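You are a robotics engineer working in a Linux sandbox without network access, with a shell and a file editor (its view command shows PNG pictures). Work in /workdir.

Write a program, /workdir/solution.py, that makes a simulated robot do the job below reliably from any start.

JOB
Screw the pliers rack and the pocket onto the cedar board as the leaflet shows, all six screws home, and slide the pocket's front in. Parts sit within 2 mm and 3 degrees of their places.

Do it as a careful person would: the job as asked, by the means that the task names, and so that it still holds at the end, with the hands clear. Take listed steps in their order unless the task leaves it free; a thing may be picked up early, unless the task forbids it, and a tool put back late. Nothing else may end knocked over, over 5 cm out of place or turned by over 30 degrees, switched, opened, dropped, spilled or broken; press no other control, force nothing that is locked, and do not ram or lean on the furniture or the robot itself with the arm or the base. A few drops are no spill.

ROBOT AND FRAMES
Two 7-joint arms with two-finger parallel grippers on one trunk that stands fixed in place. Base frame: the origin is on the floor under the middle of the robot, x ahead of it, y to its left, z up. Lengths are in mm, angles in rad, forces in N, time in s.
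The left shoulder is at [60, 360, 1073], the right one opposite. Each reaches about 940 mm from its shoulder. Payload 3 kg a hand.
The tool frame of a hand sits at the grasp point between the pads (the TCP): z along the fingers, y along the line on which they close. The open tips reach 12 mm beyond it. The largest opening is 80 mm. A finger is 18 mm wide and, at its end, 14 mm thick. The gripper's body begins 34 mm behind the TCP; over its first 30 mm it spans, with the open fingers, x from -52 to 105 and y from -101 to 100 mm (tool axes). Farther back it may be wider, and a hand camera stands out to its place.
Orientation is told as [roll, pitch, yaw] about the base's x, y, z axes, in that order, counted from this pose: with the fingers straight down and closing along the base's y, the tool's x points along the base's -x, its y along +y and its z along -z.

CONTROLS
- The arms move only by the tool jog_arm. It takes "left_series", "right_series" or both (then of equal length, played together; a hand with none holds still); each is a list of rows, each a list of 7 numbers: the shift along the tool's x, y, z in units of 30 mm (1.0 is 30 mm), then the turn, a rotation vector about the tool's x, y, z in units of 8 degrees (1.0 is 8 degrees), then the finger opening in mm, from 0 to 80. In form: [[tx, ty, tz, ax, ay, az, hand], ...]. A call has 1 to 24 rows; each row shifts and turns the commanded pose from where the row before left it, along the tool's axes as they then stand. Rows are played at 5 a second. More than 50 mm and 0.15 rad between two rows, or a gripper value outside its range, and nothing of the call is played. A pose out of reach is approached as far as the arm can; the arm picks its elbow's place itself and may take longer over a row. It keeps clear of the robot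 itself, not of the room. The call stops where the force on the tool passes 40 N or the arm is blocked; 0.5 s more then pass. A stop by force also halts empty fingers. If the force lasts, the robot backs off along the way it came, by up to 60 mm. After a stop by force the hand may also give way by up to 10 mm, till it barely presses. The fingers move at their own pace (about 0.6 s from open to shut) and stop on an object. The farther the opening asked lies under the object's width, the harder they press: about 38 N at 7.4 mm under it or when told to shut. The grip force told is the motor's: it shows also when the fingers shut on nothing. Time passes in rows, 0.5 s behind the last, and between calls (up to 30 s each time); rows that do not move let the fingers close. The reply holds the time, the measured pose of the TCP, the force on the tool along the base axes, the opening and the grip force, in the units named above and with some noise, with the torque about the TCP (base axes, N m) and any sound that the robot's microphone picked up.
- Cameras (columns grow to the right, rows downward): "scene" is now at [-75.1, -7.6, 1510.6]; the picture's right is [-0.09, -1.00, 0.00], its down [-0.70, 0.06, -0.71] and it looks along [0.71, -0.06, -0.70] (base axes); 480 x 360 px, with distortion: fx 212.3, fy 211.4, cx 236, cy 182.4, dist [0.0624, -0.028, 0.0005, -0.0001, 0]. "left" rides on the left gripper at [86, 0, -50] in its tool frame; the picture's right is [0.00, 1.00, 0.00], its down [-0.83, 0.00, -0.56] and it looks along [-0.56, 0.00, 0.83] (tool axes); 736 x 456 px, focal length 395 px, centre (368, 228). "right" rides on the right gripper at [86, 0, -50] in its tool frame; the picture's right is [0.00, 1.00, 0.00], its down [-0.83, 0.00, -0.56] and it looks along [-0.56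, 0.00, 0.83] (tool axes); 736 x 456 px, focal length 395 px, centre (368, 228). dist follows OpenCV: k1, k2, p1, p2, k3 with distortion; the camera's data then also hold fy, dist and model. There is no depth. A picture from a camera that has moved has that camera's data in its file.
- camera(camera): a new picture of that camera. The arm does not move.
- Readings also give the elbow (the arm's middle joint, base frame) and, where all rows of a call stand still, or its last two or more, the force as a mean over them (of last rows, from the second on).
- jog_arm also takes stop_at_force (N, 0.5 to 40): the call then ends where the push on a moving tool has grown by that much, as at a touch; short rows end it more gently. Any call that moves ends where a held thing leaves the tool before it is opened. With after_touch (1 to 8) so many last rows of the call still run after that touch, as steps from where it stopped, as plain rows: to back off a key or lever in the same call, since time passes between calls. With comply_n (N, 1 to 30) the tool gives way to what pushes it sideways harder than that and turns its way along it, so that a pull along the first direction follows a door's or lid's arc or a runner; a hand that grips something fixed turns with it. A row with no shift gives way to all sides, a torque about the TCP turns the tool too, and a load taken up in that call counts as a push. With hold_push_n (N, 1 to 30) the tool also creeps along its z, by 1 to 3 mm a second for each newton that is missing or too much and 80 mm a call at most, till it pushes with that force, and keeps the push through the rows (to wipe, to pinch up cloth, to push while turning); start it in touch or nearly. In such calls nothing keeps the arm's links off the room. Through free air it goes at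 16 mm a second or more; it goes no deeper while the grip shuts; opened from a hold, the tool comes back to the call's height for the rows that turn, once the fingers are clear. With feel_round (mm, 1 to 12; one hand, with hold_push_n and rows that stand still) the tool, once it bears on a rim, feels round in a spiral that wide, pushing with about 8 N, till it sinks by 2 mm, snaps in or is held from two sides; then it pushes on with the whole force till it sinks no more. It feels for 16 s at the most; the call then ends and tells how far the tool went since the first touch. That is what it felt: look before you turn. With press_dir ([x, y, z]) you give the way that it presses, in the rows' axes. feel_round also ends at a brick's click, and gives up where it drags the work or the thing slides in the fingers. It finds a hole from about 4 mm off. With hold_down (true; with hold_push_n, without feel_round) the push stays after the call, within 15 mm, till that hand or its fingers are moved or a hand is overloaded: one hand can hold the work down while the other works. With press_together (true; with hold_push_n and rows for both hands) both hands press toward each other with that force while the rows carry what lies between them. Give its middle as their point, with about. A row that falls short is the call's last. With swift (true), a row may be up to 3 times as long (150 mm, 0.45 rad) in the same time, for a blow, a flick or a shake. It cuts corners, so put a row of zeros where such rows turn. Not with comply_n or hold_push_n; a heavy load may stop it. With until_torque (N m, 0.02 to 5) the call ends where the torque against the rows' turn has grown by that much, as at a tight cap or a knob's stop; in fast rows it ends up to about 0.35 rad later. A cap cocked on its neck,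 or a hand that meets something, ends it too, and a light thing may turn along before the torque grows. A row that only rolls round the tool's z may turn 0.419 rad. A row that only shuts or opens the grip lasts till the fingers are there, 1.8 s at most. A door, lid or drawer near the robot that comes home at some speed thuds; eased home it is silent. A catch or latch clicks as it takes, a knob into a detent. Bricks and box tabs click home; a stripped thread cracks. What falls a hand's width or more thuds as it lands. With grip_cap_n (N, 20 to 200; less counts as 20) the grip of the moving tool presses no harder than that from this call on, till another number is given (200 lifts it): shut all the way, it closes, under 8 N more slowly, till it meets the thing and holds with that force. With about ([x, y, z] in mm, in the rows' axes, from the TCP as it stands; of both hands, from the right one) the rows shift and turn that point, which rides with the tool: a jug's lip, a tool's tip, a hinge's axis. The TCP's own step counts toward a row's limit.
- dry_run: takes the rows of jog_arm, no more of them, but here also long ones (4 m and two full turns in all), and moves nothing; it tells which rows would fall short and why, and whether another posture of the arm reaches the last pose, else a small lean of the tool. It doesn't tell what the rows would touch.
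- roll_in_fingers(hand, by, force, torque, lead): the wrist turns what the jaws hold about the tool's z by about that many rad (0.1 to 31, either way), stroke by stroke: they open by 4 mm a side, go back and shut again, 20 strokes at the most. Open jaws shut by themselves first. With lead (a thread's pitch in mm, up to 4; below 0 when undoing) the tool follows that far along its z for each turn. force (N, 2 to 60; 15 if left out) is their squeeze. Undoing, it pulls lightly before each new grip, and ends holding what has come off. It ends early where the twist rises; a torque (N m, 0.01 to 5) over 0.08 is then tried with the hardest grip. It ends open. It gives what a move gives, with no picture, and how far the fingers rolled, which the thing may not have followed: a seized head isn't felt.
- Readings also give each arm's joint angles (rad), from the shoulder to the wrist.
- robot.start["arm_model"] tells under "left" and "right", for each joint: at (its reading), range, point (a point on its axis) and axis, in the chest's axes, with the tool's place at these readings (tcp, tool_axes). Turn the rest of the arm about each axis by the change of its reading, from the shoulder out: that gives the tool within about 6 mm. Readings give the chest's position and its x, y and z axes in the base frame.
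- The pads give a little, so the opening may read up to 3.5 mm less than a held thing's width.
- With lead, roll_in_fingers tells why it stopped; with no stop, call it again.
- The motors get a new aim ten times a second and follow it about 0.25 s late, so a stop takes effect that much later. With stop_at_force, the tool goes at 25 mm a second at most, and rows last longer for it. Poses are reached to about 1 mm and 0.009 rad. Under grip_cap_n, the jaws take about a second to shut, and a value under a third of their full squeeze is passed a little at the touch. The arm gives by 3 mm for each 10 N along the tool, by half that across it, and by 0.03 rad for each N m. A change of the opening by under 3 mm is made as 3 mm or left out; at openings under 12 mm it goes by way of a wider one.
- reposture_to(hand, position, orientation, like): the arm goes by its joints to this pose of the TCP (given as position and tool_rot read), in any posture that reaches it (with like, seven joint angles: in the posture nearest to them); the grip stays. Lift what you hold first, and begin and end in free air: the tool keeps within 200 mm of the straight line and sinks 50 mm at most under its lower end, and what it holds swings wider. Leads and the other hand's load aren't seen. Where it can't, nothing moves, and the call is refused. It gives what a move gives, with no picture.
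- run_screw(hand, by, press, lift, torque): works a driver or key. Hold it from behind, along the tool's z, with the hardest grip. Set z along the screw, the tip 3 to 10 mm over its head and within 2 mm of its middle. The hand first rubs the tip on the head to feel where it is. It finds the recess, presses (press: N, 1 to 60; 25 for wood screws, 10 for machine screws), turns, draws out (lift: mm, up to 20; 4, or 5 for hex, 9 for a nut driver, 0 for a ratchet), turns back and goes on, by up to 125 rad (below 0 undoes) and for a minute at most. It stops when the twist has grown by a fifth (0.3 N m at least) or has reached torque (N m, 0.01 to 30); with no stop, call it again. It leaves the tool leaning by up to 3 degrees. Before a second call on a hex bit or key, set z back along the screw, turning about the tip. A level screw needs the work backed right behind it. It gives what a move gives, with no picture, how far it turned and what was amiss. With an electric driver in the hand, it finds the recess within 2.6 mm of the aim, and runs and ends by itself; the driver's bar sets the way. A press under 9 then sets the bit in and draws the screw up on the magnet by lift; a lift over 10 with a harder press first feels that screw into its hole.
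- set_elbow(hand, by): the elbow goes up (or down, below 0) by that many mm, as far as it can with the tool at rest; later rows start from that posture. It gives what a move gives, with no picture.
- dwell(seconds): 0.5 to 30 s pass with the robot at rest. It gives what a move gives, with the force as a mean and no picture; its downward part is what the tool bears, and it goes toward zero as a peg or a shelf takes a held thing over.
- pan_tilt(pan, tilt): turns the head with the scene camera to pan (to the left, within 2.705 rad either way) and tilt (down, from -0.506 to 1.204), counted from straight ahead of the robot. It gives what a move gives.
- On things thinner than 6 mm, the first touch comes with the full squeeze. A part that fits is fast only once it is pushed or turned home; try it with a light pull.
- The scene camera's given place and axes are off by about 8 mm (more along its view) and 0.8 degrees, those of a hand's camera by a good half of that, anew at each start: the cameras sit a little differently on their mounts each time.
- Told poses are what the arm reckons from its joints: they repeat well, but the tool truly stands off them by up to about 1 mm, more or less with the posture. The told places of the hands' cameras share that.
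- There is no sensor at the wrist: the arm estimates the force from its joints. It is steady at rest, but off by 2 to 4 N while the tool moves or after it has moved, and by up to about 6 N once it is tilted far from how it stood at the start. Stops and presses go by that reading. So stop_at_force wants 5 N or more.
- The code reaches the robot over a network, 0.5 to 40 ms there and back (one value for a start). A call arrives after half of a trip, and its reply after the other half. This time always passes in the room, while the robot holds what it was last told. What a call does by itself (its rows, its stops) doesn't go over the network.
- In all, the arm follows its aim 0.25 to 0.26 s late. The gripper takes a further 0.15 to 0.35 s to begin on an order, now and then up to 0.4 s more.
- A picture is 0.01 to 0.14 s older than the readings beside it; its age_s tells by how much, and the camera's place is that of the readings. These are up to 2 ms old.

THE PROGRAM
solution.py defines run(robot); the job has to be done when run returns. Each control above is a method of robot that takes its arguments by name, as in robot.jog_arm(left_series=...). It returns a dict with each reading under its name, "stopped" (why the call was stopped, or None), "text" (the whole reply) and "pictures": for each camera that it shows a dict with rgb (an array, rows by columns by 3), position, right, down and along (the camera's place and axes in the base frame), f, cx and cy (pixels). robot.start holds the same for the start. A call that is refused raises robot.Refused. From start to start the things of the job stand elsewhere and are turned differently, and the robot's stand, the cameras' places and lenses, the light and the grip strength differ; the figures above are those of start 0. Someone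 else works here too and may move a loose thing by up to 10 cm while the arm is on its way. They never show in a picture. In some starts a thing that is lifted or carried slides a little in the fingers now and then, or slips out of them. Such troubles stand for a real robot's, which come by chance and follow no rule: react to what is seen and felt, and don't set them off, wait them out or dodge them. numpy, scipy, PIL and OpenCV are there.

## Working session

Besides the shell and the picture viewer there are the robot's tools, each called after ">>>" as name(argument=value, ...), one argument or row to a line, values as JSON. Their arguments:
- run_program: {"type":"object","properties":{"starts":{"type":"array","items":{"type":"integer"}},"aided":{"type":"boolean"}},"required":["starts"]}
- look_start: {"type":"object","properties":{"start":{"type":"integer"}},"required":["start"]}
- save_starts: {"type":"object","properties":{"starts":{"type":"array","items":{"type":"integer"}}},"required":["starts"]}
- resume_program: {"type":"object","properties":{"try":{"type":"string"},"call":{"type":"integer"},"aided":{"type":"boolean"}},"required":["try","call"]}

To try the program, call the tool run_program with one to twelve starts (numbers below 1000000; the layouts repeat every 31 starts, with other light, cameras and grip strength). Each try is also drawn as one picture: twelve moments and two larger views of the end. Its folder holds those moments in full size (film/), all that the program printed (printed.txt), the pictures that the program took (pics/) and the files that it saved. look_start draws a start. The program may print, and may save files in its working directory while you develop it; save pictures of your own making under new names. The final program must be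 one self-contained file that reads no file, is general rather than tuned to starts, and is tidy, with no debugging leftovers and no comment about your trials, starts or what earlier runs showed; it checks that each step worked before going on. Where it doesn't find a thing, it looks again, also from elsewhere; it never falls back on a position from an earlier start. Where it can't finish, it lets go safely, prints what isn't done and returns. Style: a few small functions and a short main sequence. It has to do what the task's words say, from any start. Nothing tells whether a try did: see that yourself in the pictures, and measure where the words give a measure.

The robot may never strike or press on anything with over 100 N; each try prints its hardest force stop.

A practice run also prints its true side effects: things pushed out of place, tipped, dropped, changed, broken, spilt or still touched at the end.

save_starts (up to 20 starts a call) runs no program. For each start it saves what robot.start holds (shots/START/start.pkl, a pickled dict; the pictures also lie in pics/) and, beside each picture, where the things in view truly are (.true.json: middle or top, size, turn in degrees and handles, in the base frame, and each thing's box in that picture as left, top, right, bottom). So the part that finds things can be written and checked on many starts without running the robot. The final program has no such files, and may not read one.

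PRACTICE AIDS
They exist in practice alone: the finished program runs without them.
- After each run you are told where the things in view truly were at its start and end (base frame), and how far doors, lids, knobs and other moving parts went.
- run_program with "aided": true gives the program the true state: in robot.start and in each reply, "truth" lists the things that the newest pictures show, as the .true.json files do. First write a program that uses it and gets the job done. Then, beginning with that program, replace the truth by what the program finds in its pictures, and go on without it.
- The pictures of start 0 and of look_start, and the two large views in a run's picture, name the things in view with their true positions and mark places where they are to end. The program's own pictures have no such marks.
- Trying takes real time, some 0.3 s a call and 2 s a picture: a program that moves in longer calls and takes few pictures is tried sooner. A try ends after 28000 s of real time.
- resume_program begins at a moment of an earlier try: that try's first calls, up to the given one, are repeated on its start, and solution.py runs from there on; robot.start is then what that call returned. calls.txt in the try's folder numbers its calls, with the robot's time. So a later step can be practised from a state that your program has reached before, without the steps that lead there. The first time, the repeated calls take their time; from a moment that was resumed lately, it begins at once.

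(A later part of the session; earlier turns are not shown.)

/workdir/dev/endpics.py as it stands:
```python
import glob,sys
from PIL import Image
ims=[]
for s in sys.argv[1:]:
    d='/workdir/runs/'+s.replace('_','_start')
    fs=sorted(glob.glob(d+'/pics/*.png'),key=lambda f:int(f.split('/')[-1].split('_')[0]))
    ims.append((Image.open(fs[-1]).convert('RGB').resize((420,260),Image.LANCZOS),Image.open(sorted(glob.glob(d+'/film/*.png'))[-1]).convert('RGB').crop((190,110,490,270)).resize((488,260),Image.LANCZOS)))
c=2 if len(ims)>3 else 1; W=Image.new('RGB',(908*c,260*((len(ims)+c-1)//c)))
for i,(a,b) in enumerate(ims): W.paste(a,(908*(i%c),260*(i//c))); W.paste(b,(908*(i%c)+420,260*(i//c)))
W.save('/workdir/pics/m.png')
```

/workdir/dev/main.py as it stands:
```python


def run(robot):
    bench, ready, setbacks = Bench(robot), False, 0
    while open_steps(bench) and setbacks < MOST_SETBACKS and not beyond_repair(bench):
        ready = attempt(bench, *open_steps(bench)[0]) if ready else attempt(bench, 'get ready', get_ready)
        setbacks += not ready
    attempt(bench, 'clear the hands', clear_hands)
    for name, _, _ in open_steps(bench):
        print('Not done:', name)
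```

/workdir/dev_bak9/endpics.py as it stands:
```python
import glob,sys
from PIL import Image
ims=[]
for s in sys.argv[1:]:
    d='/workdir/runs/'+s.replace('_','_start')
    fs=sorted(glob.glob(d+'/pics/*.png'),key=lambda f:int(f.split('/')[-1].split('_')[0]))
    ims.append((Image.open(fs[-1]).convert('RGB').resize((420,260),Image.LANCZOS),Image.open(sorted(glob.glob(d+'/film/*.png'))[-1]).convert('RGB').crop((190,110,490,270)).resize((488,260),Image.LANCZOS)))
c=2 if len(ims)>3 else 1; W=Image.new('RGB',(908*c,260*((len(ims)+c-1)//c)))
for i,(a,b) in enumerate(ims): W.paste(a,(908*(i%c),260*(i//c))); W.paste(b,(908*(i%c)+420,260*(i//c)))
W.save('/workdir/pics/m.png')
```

View /workdir/pics/m.png

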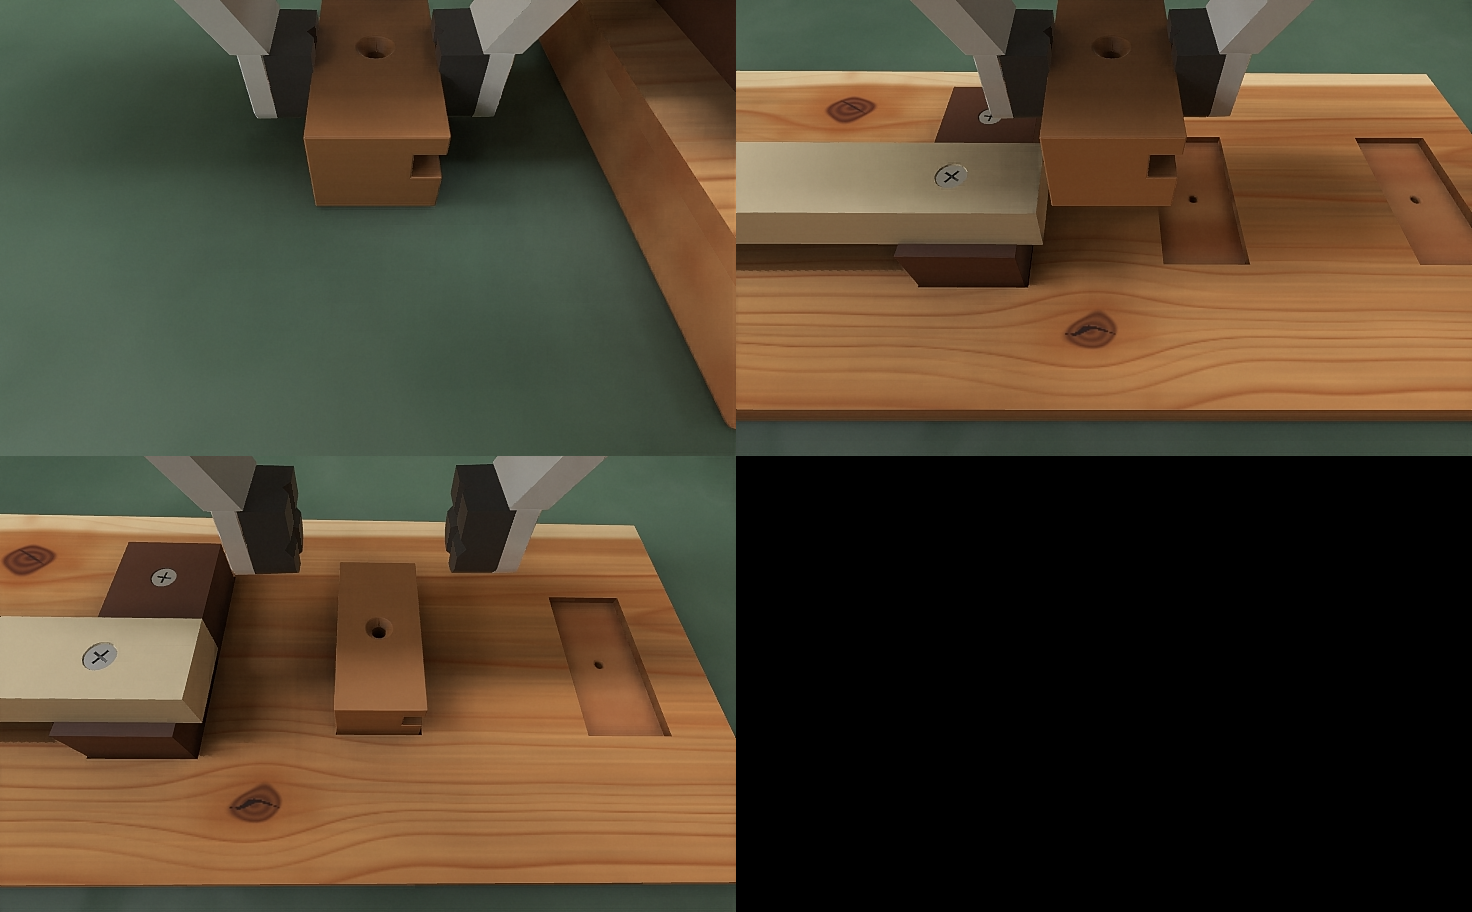

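```bash
cd /workdir; ls; wc -l dev/p?.py dev/main.py; cat dev/final.sh; cat dev/go.sh; cat dev/p4.py
```

```text
__pycache__
dev
dev_bak1
dev_bak2
dev_bak3
dev_bak4
dev_bak5
dev_bak6
dev_bak7
dev_bak8
dev_bak9
pics
runs
shots
solution.py
start0
survey.py
  500 dev/p1.py
  135 dev/p2.py
  184 dev/p3.py
  355 dev/p4.py
  431 dev/p5.py
    9 dev/pp.py
   10 dev/main.py
 1624 total
#!/bin/bash
# final build: no logging
cd /workdir; cat dev/p1.py dev/p2.py dev/p3.py dev/p4.py dev/p5.py dev/main.py | grep -v '^ *log(' | grep -v '^ *bench.mouth = ' > ${1:-solution.py}
python3 -m py_compile ${1:-solution.py}; python3 -m pyflakes ${1:-solution.py}; wc -l ${1:-solution.py}; grep -n "log(\|mouth = mouth\|desc(" ${1:-solution.py} | grep -v "np.log("
#!/bin/bash
# go.sh BUDGET [RUN(025_0) CALL [STEPS]]
cd /workdir; dev/build.sh dev/m2.py
if [ -n "$2" ]; then R=$(basename runs/${2/_/_start}); echo "RESUME=('$R',$3)" >> solution.py; ls runs/$R/state_$3.pkl; else echo "RESUME=None" >> solution.py; fi
echo "BUDGET=$1; STEPS=${4:-999}" >> solution.py
python3 -m pyflakes solution.py 2>/dev/null


# ---------------------------------------------------------------- handling the parts

def grips(shape, tilt):
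    """Ways to hold a part: the tool's pose in the part's frame, and the width between the pads."""
    near = frame(-20 if tilt else 0, 0, 4 * tilt) @ hand_at((0, 0, 0), 0, tilt)
    if shape is FRONT:
        return [(frame(28, 0, 19.5, yaw) @ near, 10) for yaw in (QUARTER, -QUARTER)] + \
               [(hand_at((28, 0, 18), yaw, tilt), 65) for yaw in (0, np.pi)]
    return [(frame(0, 0, min(18, shape.size[2] + 1), yaw) @ near, shape.size[1]) for yaw in (0, np.pi)]


def finger_room(bench, part, hand, width):
    """The free room beside the part where the fingers of that hand pose go."""
    pads = apply(hand, [(x, side * width / 2, 6) for x in (-10, 0, 10) for side in (-1, 1)])
    higher = [thing for thing in bench.things if thing is not part and thing.top > hand[2, 3] - 13.5]
    return min(thing.distance(pads).min() for thing in higher)


def choose_grip(bench, part, goals=None):
    """The handiest upright grip for taking the part to one of the goals; with none, a leaning one will do."""
    arm, options = bench.left, []
    for tilt in [0] if goals else np.arange(0, 0.56, 0.05):
        for (grip, width), goal in itertools.product(grips(part.shape, tilt), goals or [part.pose]):
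            hands = [part.pose @ grip, goal @ grip]
            room = finger_room(bench, part, hands[0], width)
            if min(map(arm.slack, hands)) > 0 and room > 19:
                cost = 5 * tilt + sum(abs(arm.twist(hand)) for hand in hands) + (room < 24) + (width > 60)
                options.append((cost, grip, width, goal))
    return min(options, key=lambda option: option[0])[1:] if options else None


def check_hold(bench, arm, view):
    """Measures whether and how the part has slid in the fingers; False if the view does not show it there."""
    part = bench.held(arm)
    require(arm.holds(part), f'the {part.shape.name} has slipped out of the fingers')
    still = fit(view, part, 0, ('y',) if part.width > 10 else ('x',))[1]
    pose, match = fit(view, part, 6, ('x', 'z', 'pitch') if part.width > 10 else ('y', 'z', 'roll'), ANYHOW)
    log('hold', part.shape.name, desc(inv(part.pose) @ pose), round(still, 2), round(match, 2))
    if match > max(0.4, still + 0.15):
        part.put(pose, arm)
    return max(still, match) > 0.4


def grasp(bench, arm, part, grip, width):
    """Comes down on a part from just above, grips it and measures how it lies in the fingers."""
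    hand = part.pose @ grip
    arm.settle(raised(hand, 25), [(20, 0, 0), (-20, 0, 0)], 0.8)
    arm.move(raised(hand, 6), pace=8)
    arm.move(hand, pace=2, stop_at_force=15)
    arm.set_grip(0)
    require(abs(arm.opening - width + 0.5) < 3, f'the fingers have not closed on the {part.shape.name}')
    pose, match = fit(arm.look(bench.things), part, 2.5)
    log('grasp', desc(inv(part.pose) @ pose), desc(inv(arm.pose @ inv(grip)) @ pose), round(match, 2))
    insist(match > 0.25, part)
    part.put(pose if match > 0.5 else arm.pose @ inv(grip), arm)
    part.width = width


def pick(bench, arm, part, grip, width):
    """Takes a part after a last look at it, and lifts it."""
    arm.grip = min(80.0, width + 2 * np.clip(finger_room(bench, part, part.pose @ grip, width) - 18, 3.5, 12))
    arm.travel(raised(part.pose @ grip, 45), CARRY)
    view = arm.look(bench.things)
    insist(confirm(view, part, 8) and ends_match(view, part) > 0.55, part)
    grasp(bench, arm, part, grip, width)
    arm.move(raised(arm.pose, 40), pace=10)
    require(arm.holds(part), f'the {part.shape.name} has slipped out of the fingers')


def let_go(bench, arm, carrier=None):
    """Opens the fingers a little and lifts the hand off its part."""
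    part = bench.held(arm)
    part.put(part.pose, carrier)
    arm.set_grip(min(80.0, part.width + 9))
    arm.move(raised(arm.pose, 50), pace=15)


def lower(bench, arm, goal):
    """Sets the held part down at goal with a light push; gives how far above it the part has stayed."""
    part = bench.held(arm)
    hand = goal @ inv(part.local)
    arm.probe(raised(hand, 0.5), pace=2, stop_at_force=20)
    arm.press(7)
    return arm.height - hand[2, 3]


def free_spot(bench, part, lane):
    """The nearest pose on the table where the held part lies clear of everything and is easy to take again."""
    arm, others = bench.left, [thing for thing in bench.things if thing.carrier is None] + list(lane)
    spots = [frame(x, y, TABLE, turn + yaw_of(part.pose) - yaw_of(arm.pose))
             for x in range(540, 860, 20) for y in range(-100, 700, 20)
             for turn in ((0, -0.8, -QUARTER) if part.shape is BAR else (0,))]
    for room in (36, 26, 20):
        for spot in sorted(spots, key=lambda spot: apart(spot, part.pose)[0]):
            parked = Thing(part.shape, spot)
            if (arm.slack(hand_at(parked.middle)) > 2 * room - 32 and arm.slack(spot @ inv(part.local)) > 8
                    and bench.table.margin(parked.points).min() > room - 12
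                    and all(parked.gap(other) > room for other in others)):
                return spot
    raise Setback(f'there is no free spot for the {part.shape.name}')


def put_down(bench, arm, lane=()):
    """Lays the held part on a free spot off the board's lane; the right hand lays the front back on the blocks."""
    part, carrier = bench.held(bench.use(arm)), None if arm is bench.left else bench.board
    spot = carrier.pose @ ON_BLOCKS if carrier else free_spot(bench, part, lane)
    log('put down', part.shape.name, desc(spot))
    arm.travel(raised(spot @ inv(part.local), 40), CARRY, 25)
    seen = check_hold(bench, arm, arm.look(bench.things))
    if seen:
        arm.probe(raised(spot @ inv(part.local), 6), pace=10)
    flat = abs(lower(bench, arm, spot)) < 6
    let_go(bench, arm)
    part.put(spot, carrier)
    insist(seen and flat, part)


def in_the_way(thing, lane, room):
    gaps = [thing.gap(passing) for passing in lane]
    return gaps[-1] < room or min(gaps) < min(room, gaps[0] - 2)


def way_out(bench, part):
    """The shortest shift that takes a part to where the fingers get at it."""
    start = part.pose
    others = [thing for thing in bench.things if thing is not part and thing.top > start[2, 3] + 4]
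    for length, angle in itertools.product((20, 35, 50, 70, 100), np.arange(16) * np.pi / 8):
        shift = -length * np.array([np.cos(angle), np.sin(angle), 0])
        lane = [Thing(part.shape, frame(*share * shift) @ start) for share in np.linspace(0, 1, 8)]
        if bench.table.margin(lane[-1].points).min() > 10 and not any(in_the_way(thing, lane, 8) for thing in others):
            part.put(frame(*0.75 * shift) @ start)
            free = choose_grip(bench, part)
            part.put(start)
            if free:
                return frame(*shift)
    raise Setback(f'the {part.shape.name} cannot be reached')


def slide_clear(bench, part):
    """Draws a part that is hemmed in or too far off into the open, with the fingertips pressed on it."""
    arm, shift = bench.use(bench.left), way_out(bench, part)
    point = apply(part.pose, (0, 0, part.shape.face)) + 15 * UP
    touches = [hand_at(point, arm.bearing(point), tilt) for tilt in np.arange(0, 0.66, 0.05)]
    touch = next((touch for touch in touches if min(arm.slack(touch), arm.slack(shift @ touch)) > 3), touches[-1])
    log('slide', desc(part.pose), desc(shift), desc(touch))
    arm.grip = 0.0
    arm.travel(raised(touch, 20), CARRY)
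    arm.move(touch, pace=5, stop_at_force=10)
    arm.press(7)
    arm.move(shift @ arm.pose, pace=6, hold_push_n=7, press_dir=(-arm.pose[2, :3]).tolist())
    arm.move(raised(arm.pose, 40))
    arm.grip = 80.0
    part.put(shift @ part.pose)
    expect(look_at(bench, part.middle, 230, arm.bearing(part.middle)), part, 14)


def park(bench, part, lane=()):
    if not choose_grip(bench, part):
        slide_clear(bench, part)
    choice = choose_grip(bench, part)
    require(choice, f'the {part.shape.name} cannot be reached')
    pick(bench, bench.use(bench.left), part, *choice[:2])
    put_down(bench, bench.left, lane)


def tipping_pose(bench, part):
    """The lowest free pose at which the hand, leaning over, has the held part past its balance."""
    arm, others = bench.left, [thing for thing in bench.things if thing.carrier not in bench.arms]
    leaning = hand_at((0, 0, 0), 0, -np.arctan2(*part.shape.size[1:]) - 0.05)
    on_edge = 1 - apply(leaning @ part.local, corners(part.shape.bounds))[:, 2].min()
    around, options = np.vstack([thing.points for thing in others]), []
    for x, y, yaw in itertools.product(range(540, 820, 15), range(100, 700, 15), (-2.1, -1.5, -0.8, 0)):
        spot = frame(x, y, TABLE, yaw)
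        ahead, aside, up = apply(inv(spot), around).T
        below_body = up[(abs(ahead - 35) < 65) & (abs(aside) < 110)].max(initial=0)
        hand = raised(spot @ leaning, max(on_edge, below_body + 2 - apply(leaning, GRIPPER_EDGE)[2]))
        if (not np.any((abs(ahead) < 34) & (abs(aside) < part.width / 2 + 24)) and bench.board.distance(spot[:3, 3]) > 0
                and bench.table.margin(spot[:3, 3]) > 45 and min(arm.slack(hand), arm.slack(spot @ DOWN) - 50) > 5):
            options.append((hand[2, 3] + 0.01 * apart(spot, part.pose)[0], hand))
    require(options, f'there is no room to turn the {part.shape.name} over')
    return min(options, key=lambda option: option[0])[1]


def roll_over(bench, part):
    """Takes a tumbled part by its ends and tips it onto its next face, always the same way round."""
    arm, (length, _, height) = bench.use(bench.left), part.shape.size
    ends = [frame(0, 0, height + 1, yaw) @ hand_at((0, 0, 0), 0, 0.15) for yaw in (QUARTER, -QUARTER)]
    grip = min(ends, key=lambda grip: abs(arm.twist(part.pose @ grip) + 0.79))
    if arm.slack(part.pose @ grip) < 0 or finger_room(bench, part, part.pose @ grip, length) < 24:
        return park(bench, part)
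    pick(bench, arm, part, grip, length)
    hand = tipping_pose(bench, part)
    log('tip over', desc(hand))
    arm.travel(raised(hand, 15), CARRY + 10, 25)
    arm.probe(hand, pace=3, stop_at_force=12)
    let_go(bench, arm)
    part.put(frame(*part.middle[:2], TABLE, yaw_of(hand) + QUARTER))
    expect(look_at(bench, part.middle, 230, arm.bearing(part.middle)), part, 24)


def get_to_know(bench, part):
    """Finds out how a spacer or block lies, and sets it upright if it has tumbled."""
    for _ in range(8):
        if part.known:
            return
        if sights_of(bench.left, part) and not inspect(bench, part):
            roll_over(bench, part)
        elif not part.known:
            park(bench, part)
    require(part.known, f'the {part.shape.name} does not come to lie upright')


def offset(part, place):
    """How far the part's corners lie from that pose: sideways, and up or down."""
    points = corners(part.shape.bounds)
    gaps = apply(part.pose, points) - apply(place, points)
    return norm(gaps[:, :2], axis=1).max(), np.abs(gaps[:, 2]).max()


def fetch(bench, shape, goal):
    """Takes the handiest loose part of that shape. Gives it, its grip, and the turn by which it may differ from goal."""
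    parts = [part for part in bench.loose() if part.kind is shape]
    require(parts, f'no {shape.name} is left on the table')
    for part in parts:
        get_to_know(bench, part)
    goals = [goal, goal @ frame(yaw=np.pi)] if shape is BAR else [goal]
    part = min(parts, key=lambda part: round(abs(wrap(yaw_of(part.pose) - yaw_of(goal))) / np.pi) * 1000
               + norm(part.middle - goal[:3, 3]))
    if not choose_grip(bench, part, goals):
        park(bench, part)
    choice = choose_grip(bench, part, goals)
    require(choice, f'the {shape.name} cannot be taken to its place')
    pick(bench, bench.use(bench.left), part, *choice[:2])
    return part, choice[0], inv(goal) @ choice[2]


def seat(bench, part, place):
    """Sets the held part on its place and lets go; gives how far it is then seen to lie from it."""
    arm, board = bench.left, bench.board
    goal = board.pose @ place
    arm.settle(raised(goal @ inv(part.local), 6), apply(part.local, corners(part.shape.bounds)[::2]), 0.35)
    proud = lower(bench, arm, goal)
    log('proud', round(proud, 2), offset(part, goal))
    if proud > 1.8 and part.shape in (SPACER, BLOCK):
        arm.press(10, feel_round=2.5)
        log('felt', offset(part, goal))
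    let_go(bench, arm)
    view = arm.look(bench.things)
    expect(view, board)
    pose, match = fit(view, part, 6, fine=ANYHOW, start=board.pose @ place)
    part.put(pose)
    insist(match > 0.45 and ends_match(view, part) > 0.55, part)
    log('mounted', part.shape.name, desc(inv(board.pose @ place) @ pose), np.round([*offset(part, board.pose @ place), match], 2))
    return offset(part, board.pose @ place)


def mount(bench, shape, place):
    """Sets a part on its place, which is told in the board's frame, and corrects it till it sits there."""
    arm, board = bench.left, bench.board
    part, grip, turn = fetch(bench, shape, board.pose @ place)
    arm.travel(frame(-10, 30, 40) @ board.pose @ place @ turn @ inv(part.local), CARRY, 25)
    view = arm.look(bench.things)
    require(check_hold(bench, arm, view), f'the {shape.name} is not seen in the fingers')
    expect(view, board)
    require(arm.slack(board.pose @ place @ turn @ inv(part.local)) > -4, f'the {shape.name} has turned in the fingers')
    for allowed in np.array([0.9, 1.1, 1.3, 1.5]) + {BAR: 0.6, FRONT: 3}.get(shape, 0):
        aside, above = seat(bench, part, place @ turn)
        if aside < allowed and above < 1.7:
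            part.put(board.pose @ place, board)
            return
        grasp(bench, arm, part, grip, part.width)
        arm.move(raised(arm.pose, 8), pace=4)
    raise Setback(f'the {shape.name} does not sit in its place')


# ---------------------------------------------------------------- bringing the board within reach

DRIVER_TILT, TIP_CARRY = 0.3, TABLE + 103


def board_slack(bench, pose):
    """How well both hands reach all their work on a board at that pose."""
    block = hand_at(apply(pose, (146, 0, 34)), yaw_of(pose) + QUARTER)
    screw = apply(pose, (-145, 20, TIP_CARRY + DRIVER_GRIP - TABLE))
    entry = hand_at(apply(pose, (106, 100, 45)), yaw_of(pose) + np.pi)
    right = bench.right
    return min(bench.left.slack(block), right.slack(hand_at(screw, right.bearing(screw), DRIVER_TILT)), right.slack(entry))


def lane_of(start, goal, bend):
    """The board on its way to goal; a bend over 1 makes it go more sideways first."""
    turn, shift = wrap(yaw_of(goal) - yaw_of(start)), goal[:2, 3] - start[:2, 3]
    return [Thing(BOARD, frame(*start[:2, 3] + shift * [t ** bend, 1 - (1 - t) ** bend], TABLE, yaw_of(start) + t * turn))
            for t in np.linspace(0, 1, 11)]


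def plan_lane(bench):
    """The board's way to where both hands reach it, past the stand and the tool block."""
    start, fixed = bench.board.pose, [bench.stand, bench.holder]
    goals = [frame(x, y, TABLE, np.radians(yaw)) for x in range(610, 720, 10) for y in range(-10, 140, 10)
             for yaw in range(-102, -77, 4)]
    rated = [(min(board_slack(bench, goal), 18) - 0.03 * apart(start, goal)[0] - 5 * apart(start, goal)[1], goal)
             for goal in goals if board_slack(bench, goal) > 2
             and bench.table.margin(apply(goal, corners(BOARD.bounds))).min() > 0]
    for room, (_, goal), bend in itertools.product((16, 5), sorted(rated, key=lambda rating: -rating[0]), (1, 1.5, 2, 4)):
        lane = lane_of(start, goal, bend)
        if not any(in_the_way(thing, lane, room) for thing in fixed):
            return lane
    raise Setback('there is no room for the board within reach of both hands')


def drag(bench, lane):
    """Draws the board along the lane with a fingertip of each hand pressed on it."""
    for tilt in np.arange(0, 0.5, 0.05):
        touches = [hand_at((x, -54, 31), QUARTER, tilt) for x in (-150, 112)]
        if all(arm.slack(raised(lane[0].pose @ touch, 20)) > 4 for arm, touch in zip(bench.arms, touches)):
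            break
    for arm in bench.arms:
        arm.grip = 0.0
    for height, pace in [(150, 40), (20, 25), (2, 5)]:
        move_both(bench, [[raised(lane[0].pose @ touch, height)] for touch in touches], pace)
    move_both(bench, [[arm.pose] * 3 for arm in bench.arms], hold_push_n=10)
    pressed = [inv(lane[0].pose) @ arm.pose for arm in bench.arms]
    steps = lane[1:] if apart(lane[0].pose, lane[-1].pose)[0] > 60 else lane[-1:]
    move_both(bench, [[step.pose @ touch for step in steps] for touch in pressed], 22, hold_push_n=10)
    bench.board.put(lane[-1].pose)
    move_both(bench, [[raised(arm.pose, 120)] for arm in bench.arms])


def see_board(bench, lane):
    """Finds the board at the end of the lane, or wherever along it it has stayed."""
    board = bench.board
    view = look_at(bench, lane[-1].middle, 330, yaw_of(lane[-1].pose) + QUARTER)
    board.put(max((fit(view, board, 25, start=step.pose) for step in lane), key=lambda found: found[1])[0])
    expect(view, board)


def bring_board(bench):
    """Clears a lane and draws the board to where both hands reach all of it; the fingertips may slip on the way."""
    board = bench.board
    for _ in range(3):
        lane = plan_lane(bench)
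        log('lane', desc(lane[0].pose), desc(lane[-1].pose), board_slack(bench, lane[-1].pose))
        for part in sorted(bench.loose(), key=lambda part: part.middle[0]):
            if in_the_way(part, lane, 26):
                park(bench, part, lane)
        see_board(bench, lane[:1])
        require(apart(board.pose, lane[0].pose)[0] < 8, 'the board has been moved')
        drag(bench, lane)
        see_board(bench, lane)
        if board_slack(bench, board.pose) > 0.6 * board_slack(bench, lane[-1].pose):
            return
    require(board_slack(bench, board.pose) > 0, 'the board has not come within reach')
```

```bash
cd /workdir; python3 dev/endpics.py 053_193 053_196; cat dev/p2.py
```

```text
# ---------------------------------------------------------------- arms

class Arm:
    """An arm with its gripper and hand camera."""

    def __init__(self, robot, side):
        self.robot, self.side, self.sign = robot, side, 1 if side == 'left' else -1
        self.shoulder = np.array([60.0, 360.0 * self.sign, 1073.0])
        self.rest = hand_at((560, 450 * self.sign, 1080))
        self.grip, self.mount, self.calibrated = 80.0, nominal_mount(), False
        self.note(robot.start)
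        self.easy_joints = list(self.joints)
        self.table_colour = table_colour(robot.start['pictures'][side])

    def note(self, reply):
        roll, pitch, yaw = reply[f'{self.side}_tool_rot']
        self.pose = frame(*reply[f'{self.side}_position'], yaw, pitch, roll) @ DOWN
        self.opening, self.squeeze, self.joints = (reply[f'{self.side}_{key}'] for key in ('opening', 'finger_force', 'joint angles'))
        return reply

    @property
    def height(self):
        return self.pose[2, 3]

    def holds(self, thing):
        return self.squeeze > 10 and abs(self.opening - thing.width + 0.5) < 3.5

    def bearing(self, point):
        return np.arctan2(*(point[:2] - self.shoulder[:2])[::-1])

    def twist(self, pose):
        """The hand's yaw against the arm's direction, as the wrist has to wind it."""
        middle = -0.79 * self.sign
        return middle + wrap(yaw_of(pose) - self.bearing(pose[:3, 3]) - middle)

    def slack(self, pose):
        """How far (mm) the pose lies within the arm's reach."""
        wrist = apply(pose, [0, 0, -207]) - self.shoulder
        wound = abs(self.twist(pose) + 0.79 * self.sign)
        return min(715 - np.hypot(norm(wrist[:2]) - 88, wrist[2]), 200 * (2.7 - wound))

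    def way(self, start, goal, count):
        """Poses from start to goal, the wrist turning the way round that it can."""
        ends = [[*pose[:3, 3], self.twist(pose) + self.bearing(pose[:3, 3]),
                 *Rotation.from_matrix((pose @ DOWN)[:3, :3]).as_euler('xyz')[1::-1]] for pose in (start, goal)]
        return [frame(*numbers) @ DOWN for numbers in np.linspace(*ends, count + 1)[1:]]

    def steps(self, start, goal, pace):
        angle = sum(apart(a, b)[1] for a, b in itertools.pairwise([start, *self.way(start, goal, 4)]))
        return 1 + int(max(apart(start, goal)[0] / pace, angle / min(0.13, pace / 100)))

    def rows(self, poses):
        changes = [inv(a) @ b for a, b in itertools.pairwise([self.pose, *poses])]
        return [[*(change[:3, 3] / 30).tolist(), *(Rotation.from_matrix(change[:3, :3]).as_rotvec(True) / 8).tolist(),
                 float(self.grip)] for change in changes]

    def jog(self, rows, **options):
        """Plays rows; gives why they were stopped, if they were."""
        for first in range(0, len(rows), 24):
            reply = self.note(self.robot.jog_arm(**{f'{self.side}_series': rows[first:first + 24]}, **options))
            if reply['stopped']:
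                return reply['stopped']
        return None

    def probe(self, *goals, pace=40.0, **options):
        """Goes through these poses, pace mm a row, and comes to rest; gives why it was stopped, if it was."""
        poses = [self.pose]
        for goal in goals:
            poses += self.way(poses[-1], goal, self.steps(poses[-1], goal, pace))
        return self.jog(self.rows(poses[1:] + poses[-1:]), **options)

    def move(self, *goals, **options):
        stopped = self.probe(*goals, **options)
        require(not stopped, str(stopped).split(';')[0])

    def travel(self, goal, height, pace=40.0):
        """Goes to a pose at no less than that height on the way."""
        over = [raised(pose, max(0, height - pose[2, 3])) for pose in (self.pose, goal)]
        self.move(*over, goal, pace=pace)
        if apart(self.pose, goal)[0] > 3:
            self.move(goal)
        require(apart(self.pose, goal)[0] < 6, f'the {self.side} hand does not get to its place')

    def settle(self, goal, points, within):
        """Comes to a pose until these points (tool frame) lie that near their places, seen from above."""
        aim = goal
        for _ in range(8):
            self.move(raised(aim, 4), aim, pace=12 if aim is goal else 4)
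            misses = apply(goal, points) - apply(self.pose, points)
            log('   settle', misses.mean(0).round(2), np.ptp(misses[:, :2], axis=0).max().round(2))
            if norm(misses[:, :2], axis=1).max() < within:
                return
            askew = np.ptp(misses[:, :2], axis=0).max() > 1.5 * within
            aim = self.way(goal, self.pose, 3)[0] if askew else frame(*0.7 * misses.mean(0)) @ self.pose
            within += 0.03
        require(np.abs(misses).max() < 2.5, f'the {self.side} hand does not settle at its place')

    @property
    def wound_up(self):
        return abs(self.joints[0]) > 1.6 or abs(self.joints[2]) > 0.9

    def retire(self):
        """Takes the hand aside and, if the elbow has wandered, gives the arm an easy posture again where it can."""
        if apart(self.pose, self.rest)[0] > 10:
            self.travel(self.rest, self.height if self.height > TABLE + 260 else TABLE + 130)
        if self.wound_up:
            with contextlib.suppress(self.robot.Refused):
                self.note(self.robot.reposture_to(hand=self.side, position=self.rest[:3, 3].tolist(),
                                                  orientation=[0, 0, 0], like=self.easy_joints))

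        self.grip = opening
        self.jog(self.rows([self.pose] * (3 + int(abs(opening - self.opening) / 25))))

    def press(self, force, rows=3, shift=(0, 0, 0), **options):
        """Pushes straight down with that force, the hand shifting that much at the start."""
        poses = [frame(*np.multiply(shift, min(1, row / 2))) @ self.pose for row in range(1, rows + 1)]
        return self.jog(self.rows(poses), hold_push_n=force, press_dir=(-self.pose[2, :3]).tolist(), **options)

    def look(self, things):
        picture = self.robot.camera(camera=self.side)['pictures'][self.side]
        self.pose = self.pose.copy()
        self.pose[:3, :3] = told_turn(picture)
        return View(picture, self, things)

    def sight(self, target, distance, yaw, tilt=0.0):
        """A pose in reach from which the camera looks at target."""
        for more, lean in itertools.product((0, 50, 100, 200), np.arange(tilt, tilt + 0.5, 0.05)):
            pose = hand_at((0, 0, 0), yaw, lean)
            pose[:3, 3] = target - apply(pose @ self.mount, [0, 0, distance + more])
            if self.slack(pose) > 8 and pose[2, 3] > TABLE + 75:
                return pose
        raise Setback(f'the {self.side} camera cannot be brought to look there')
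```

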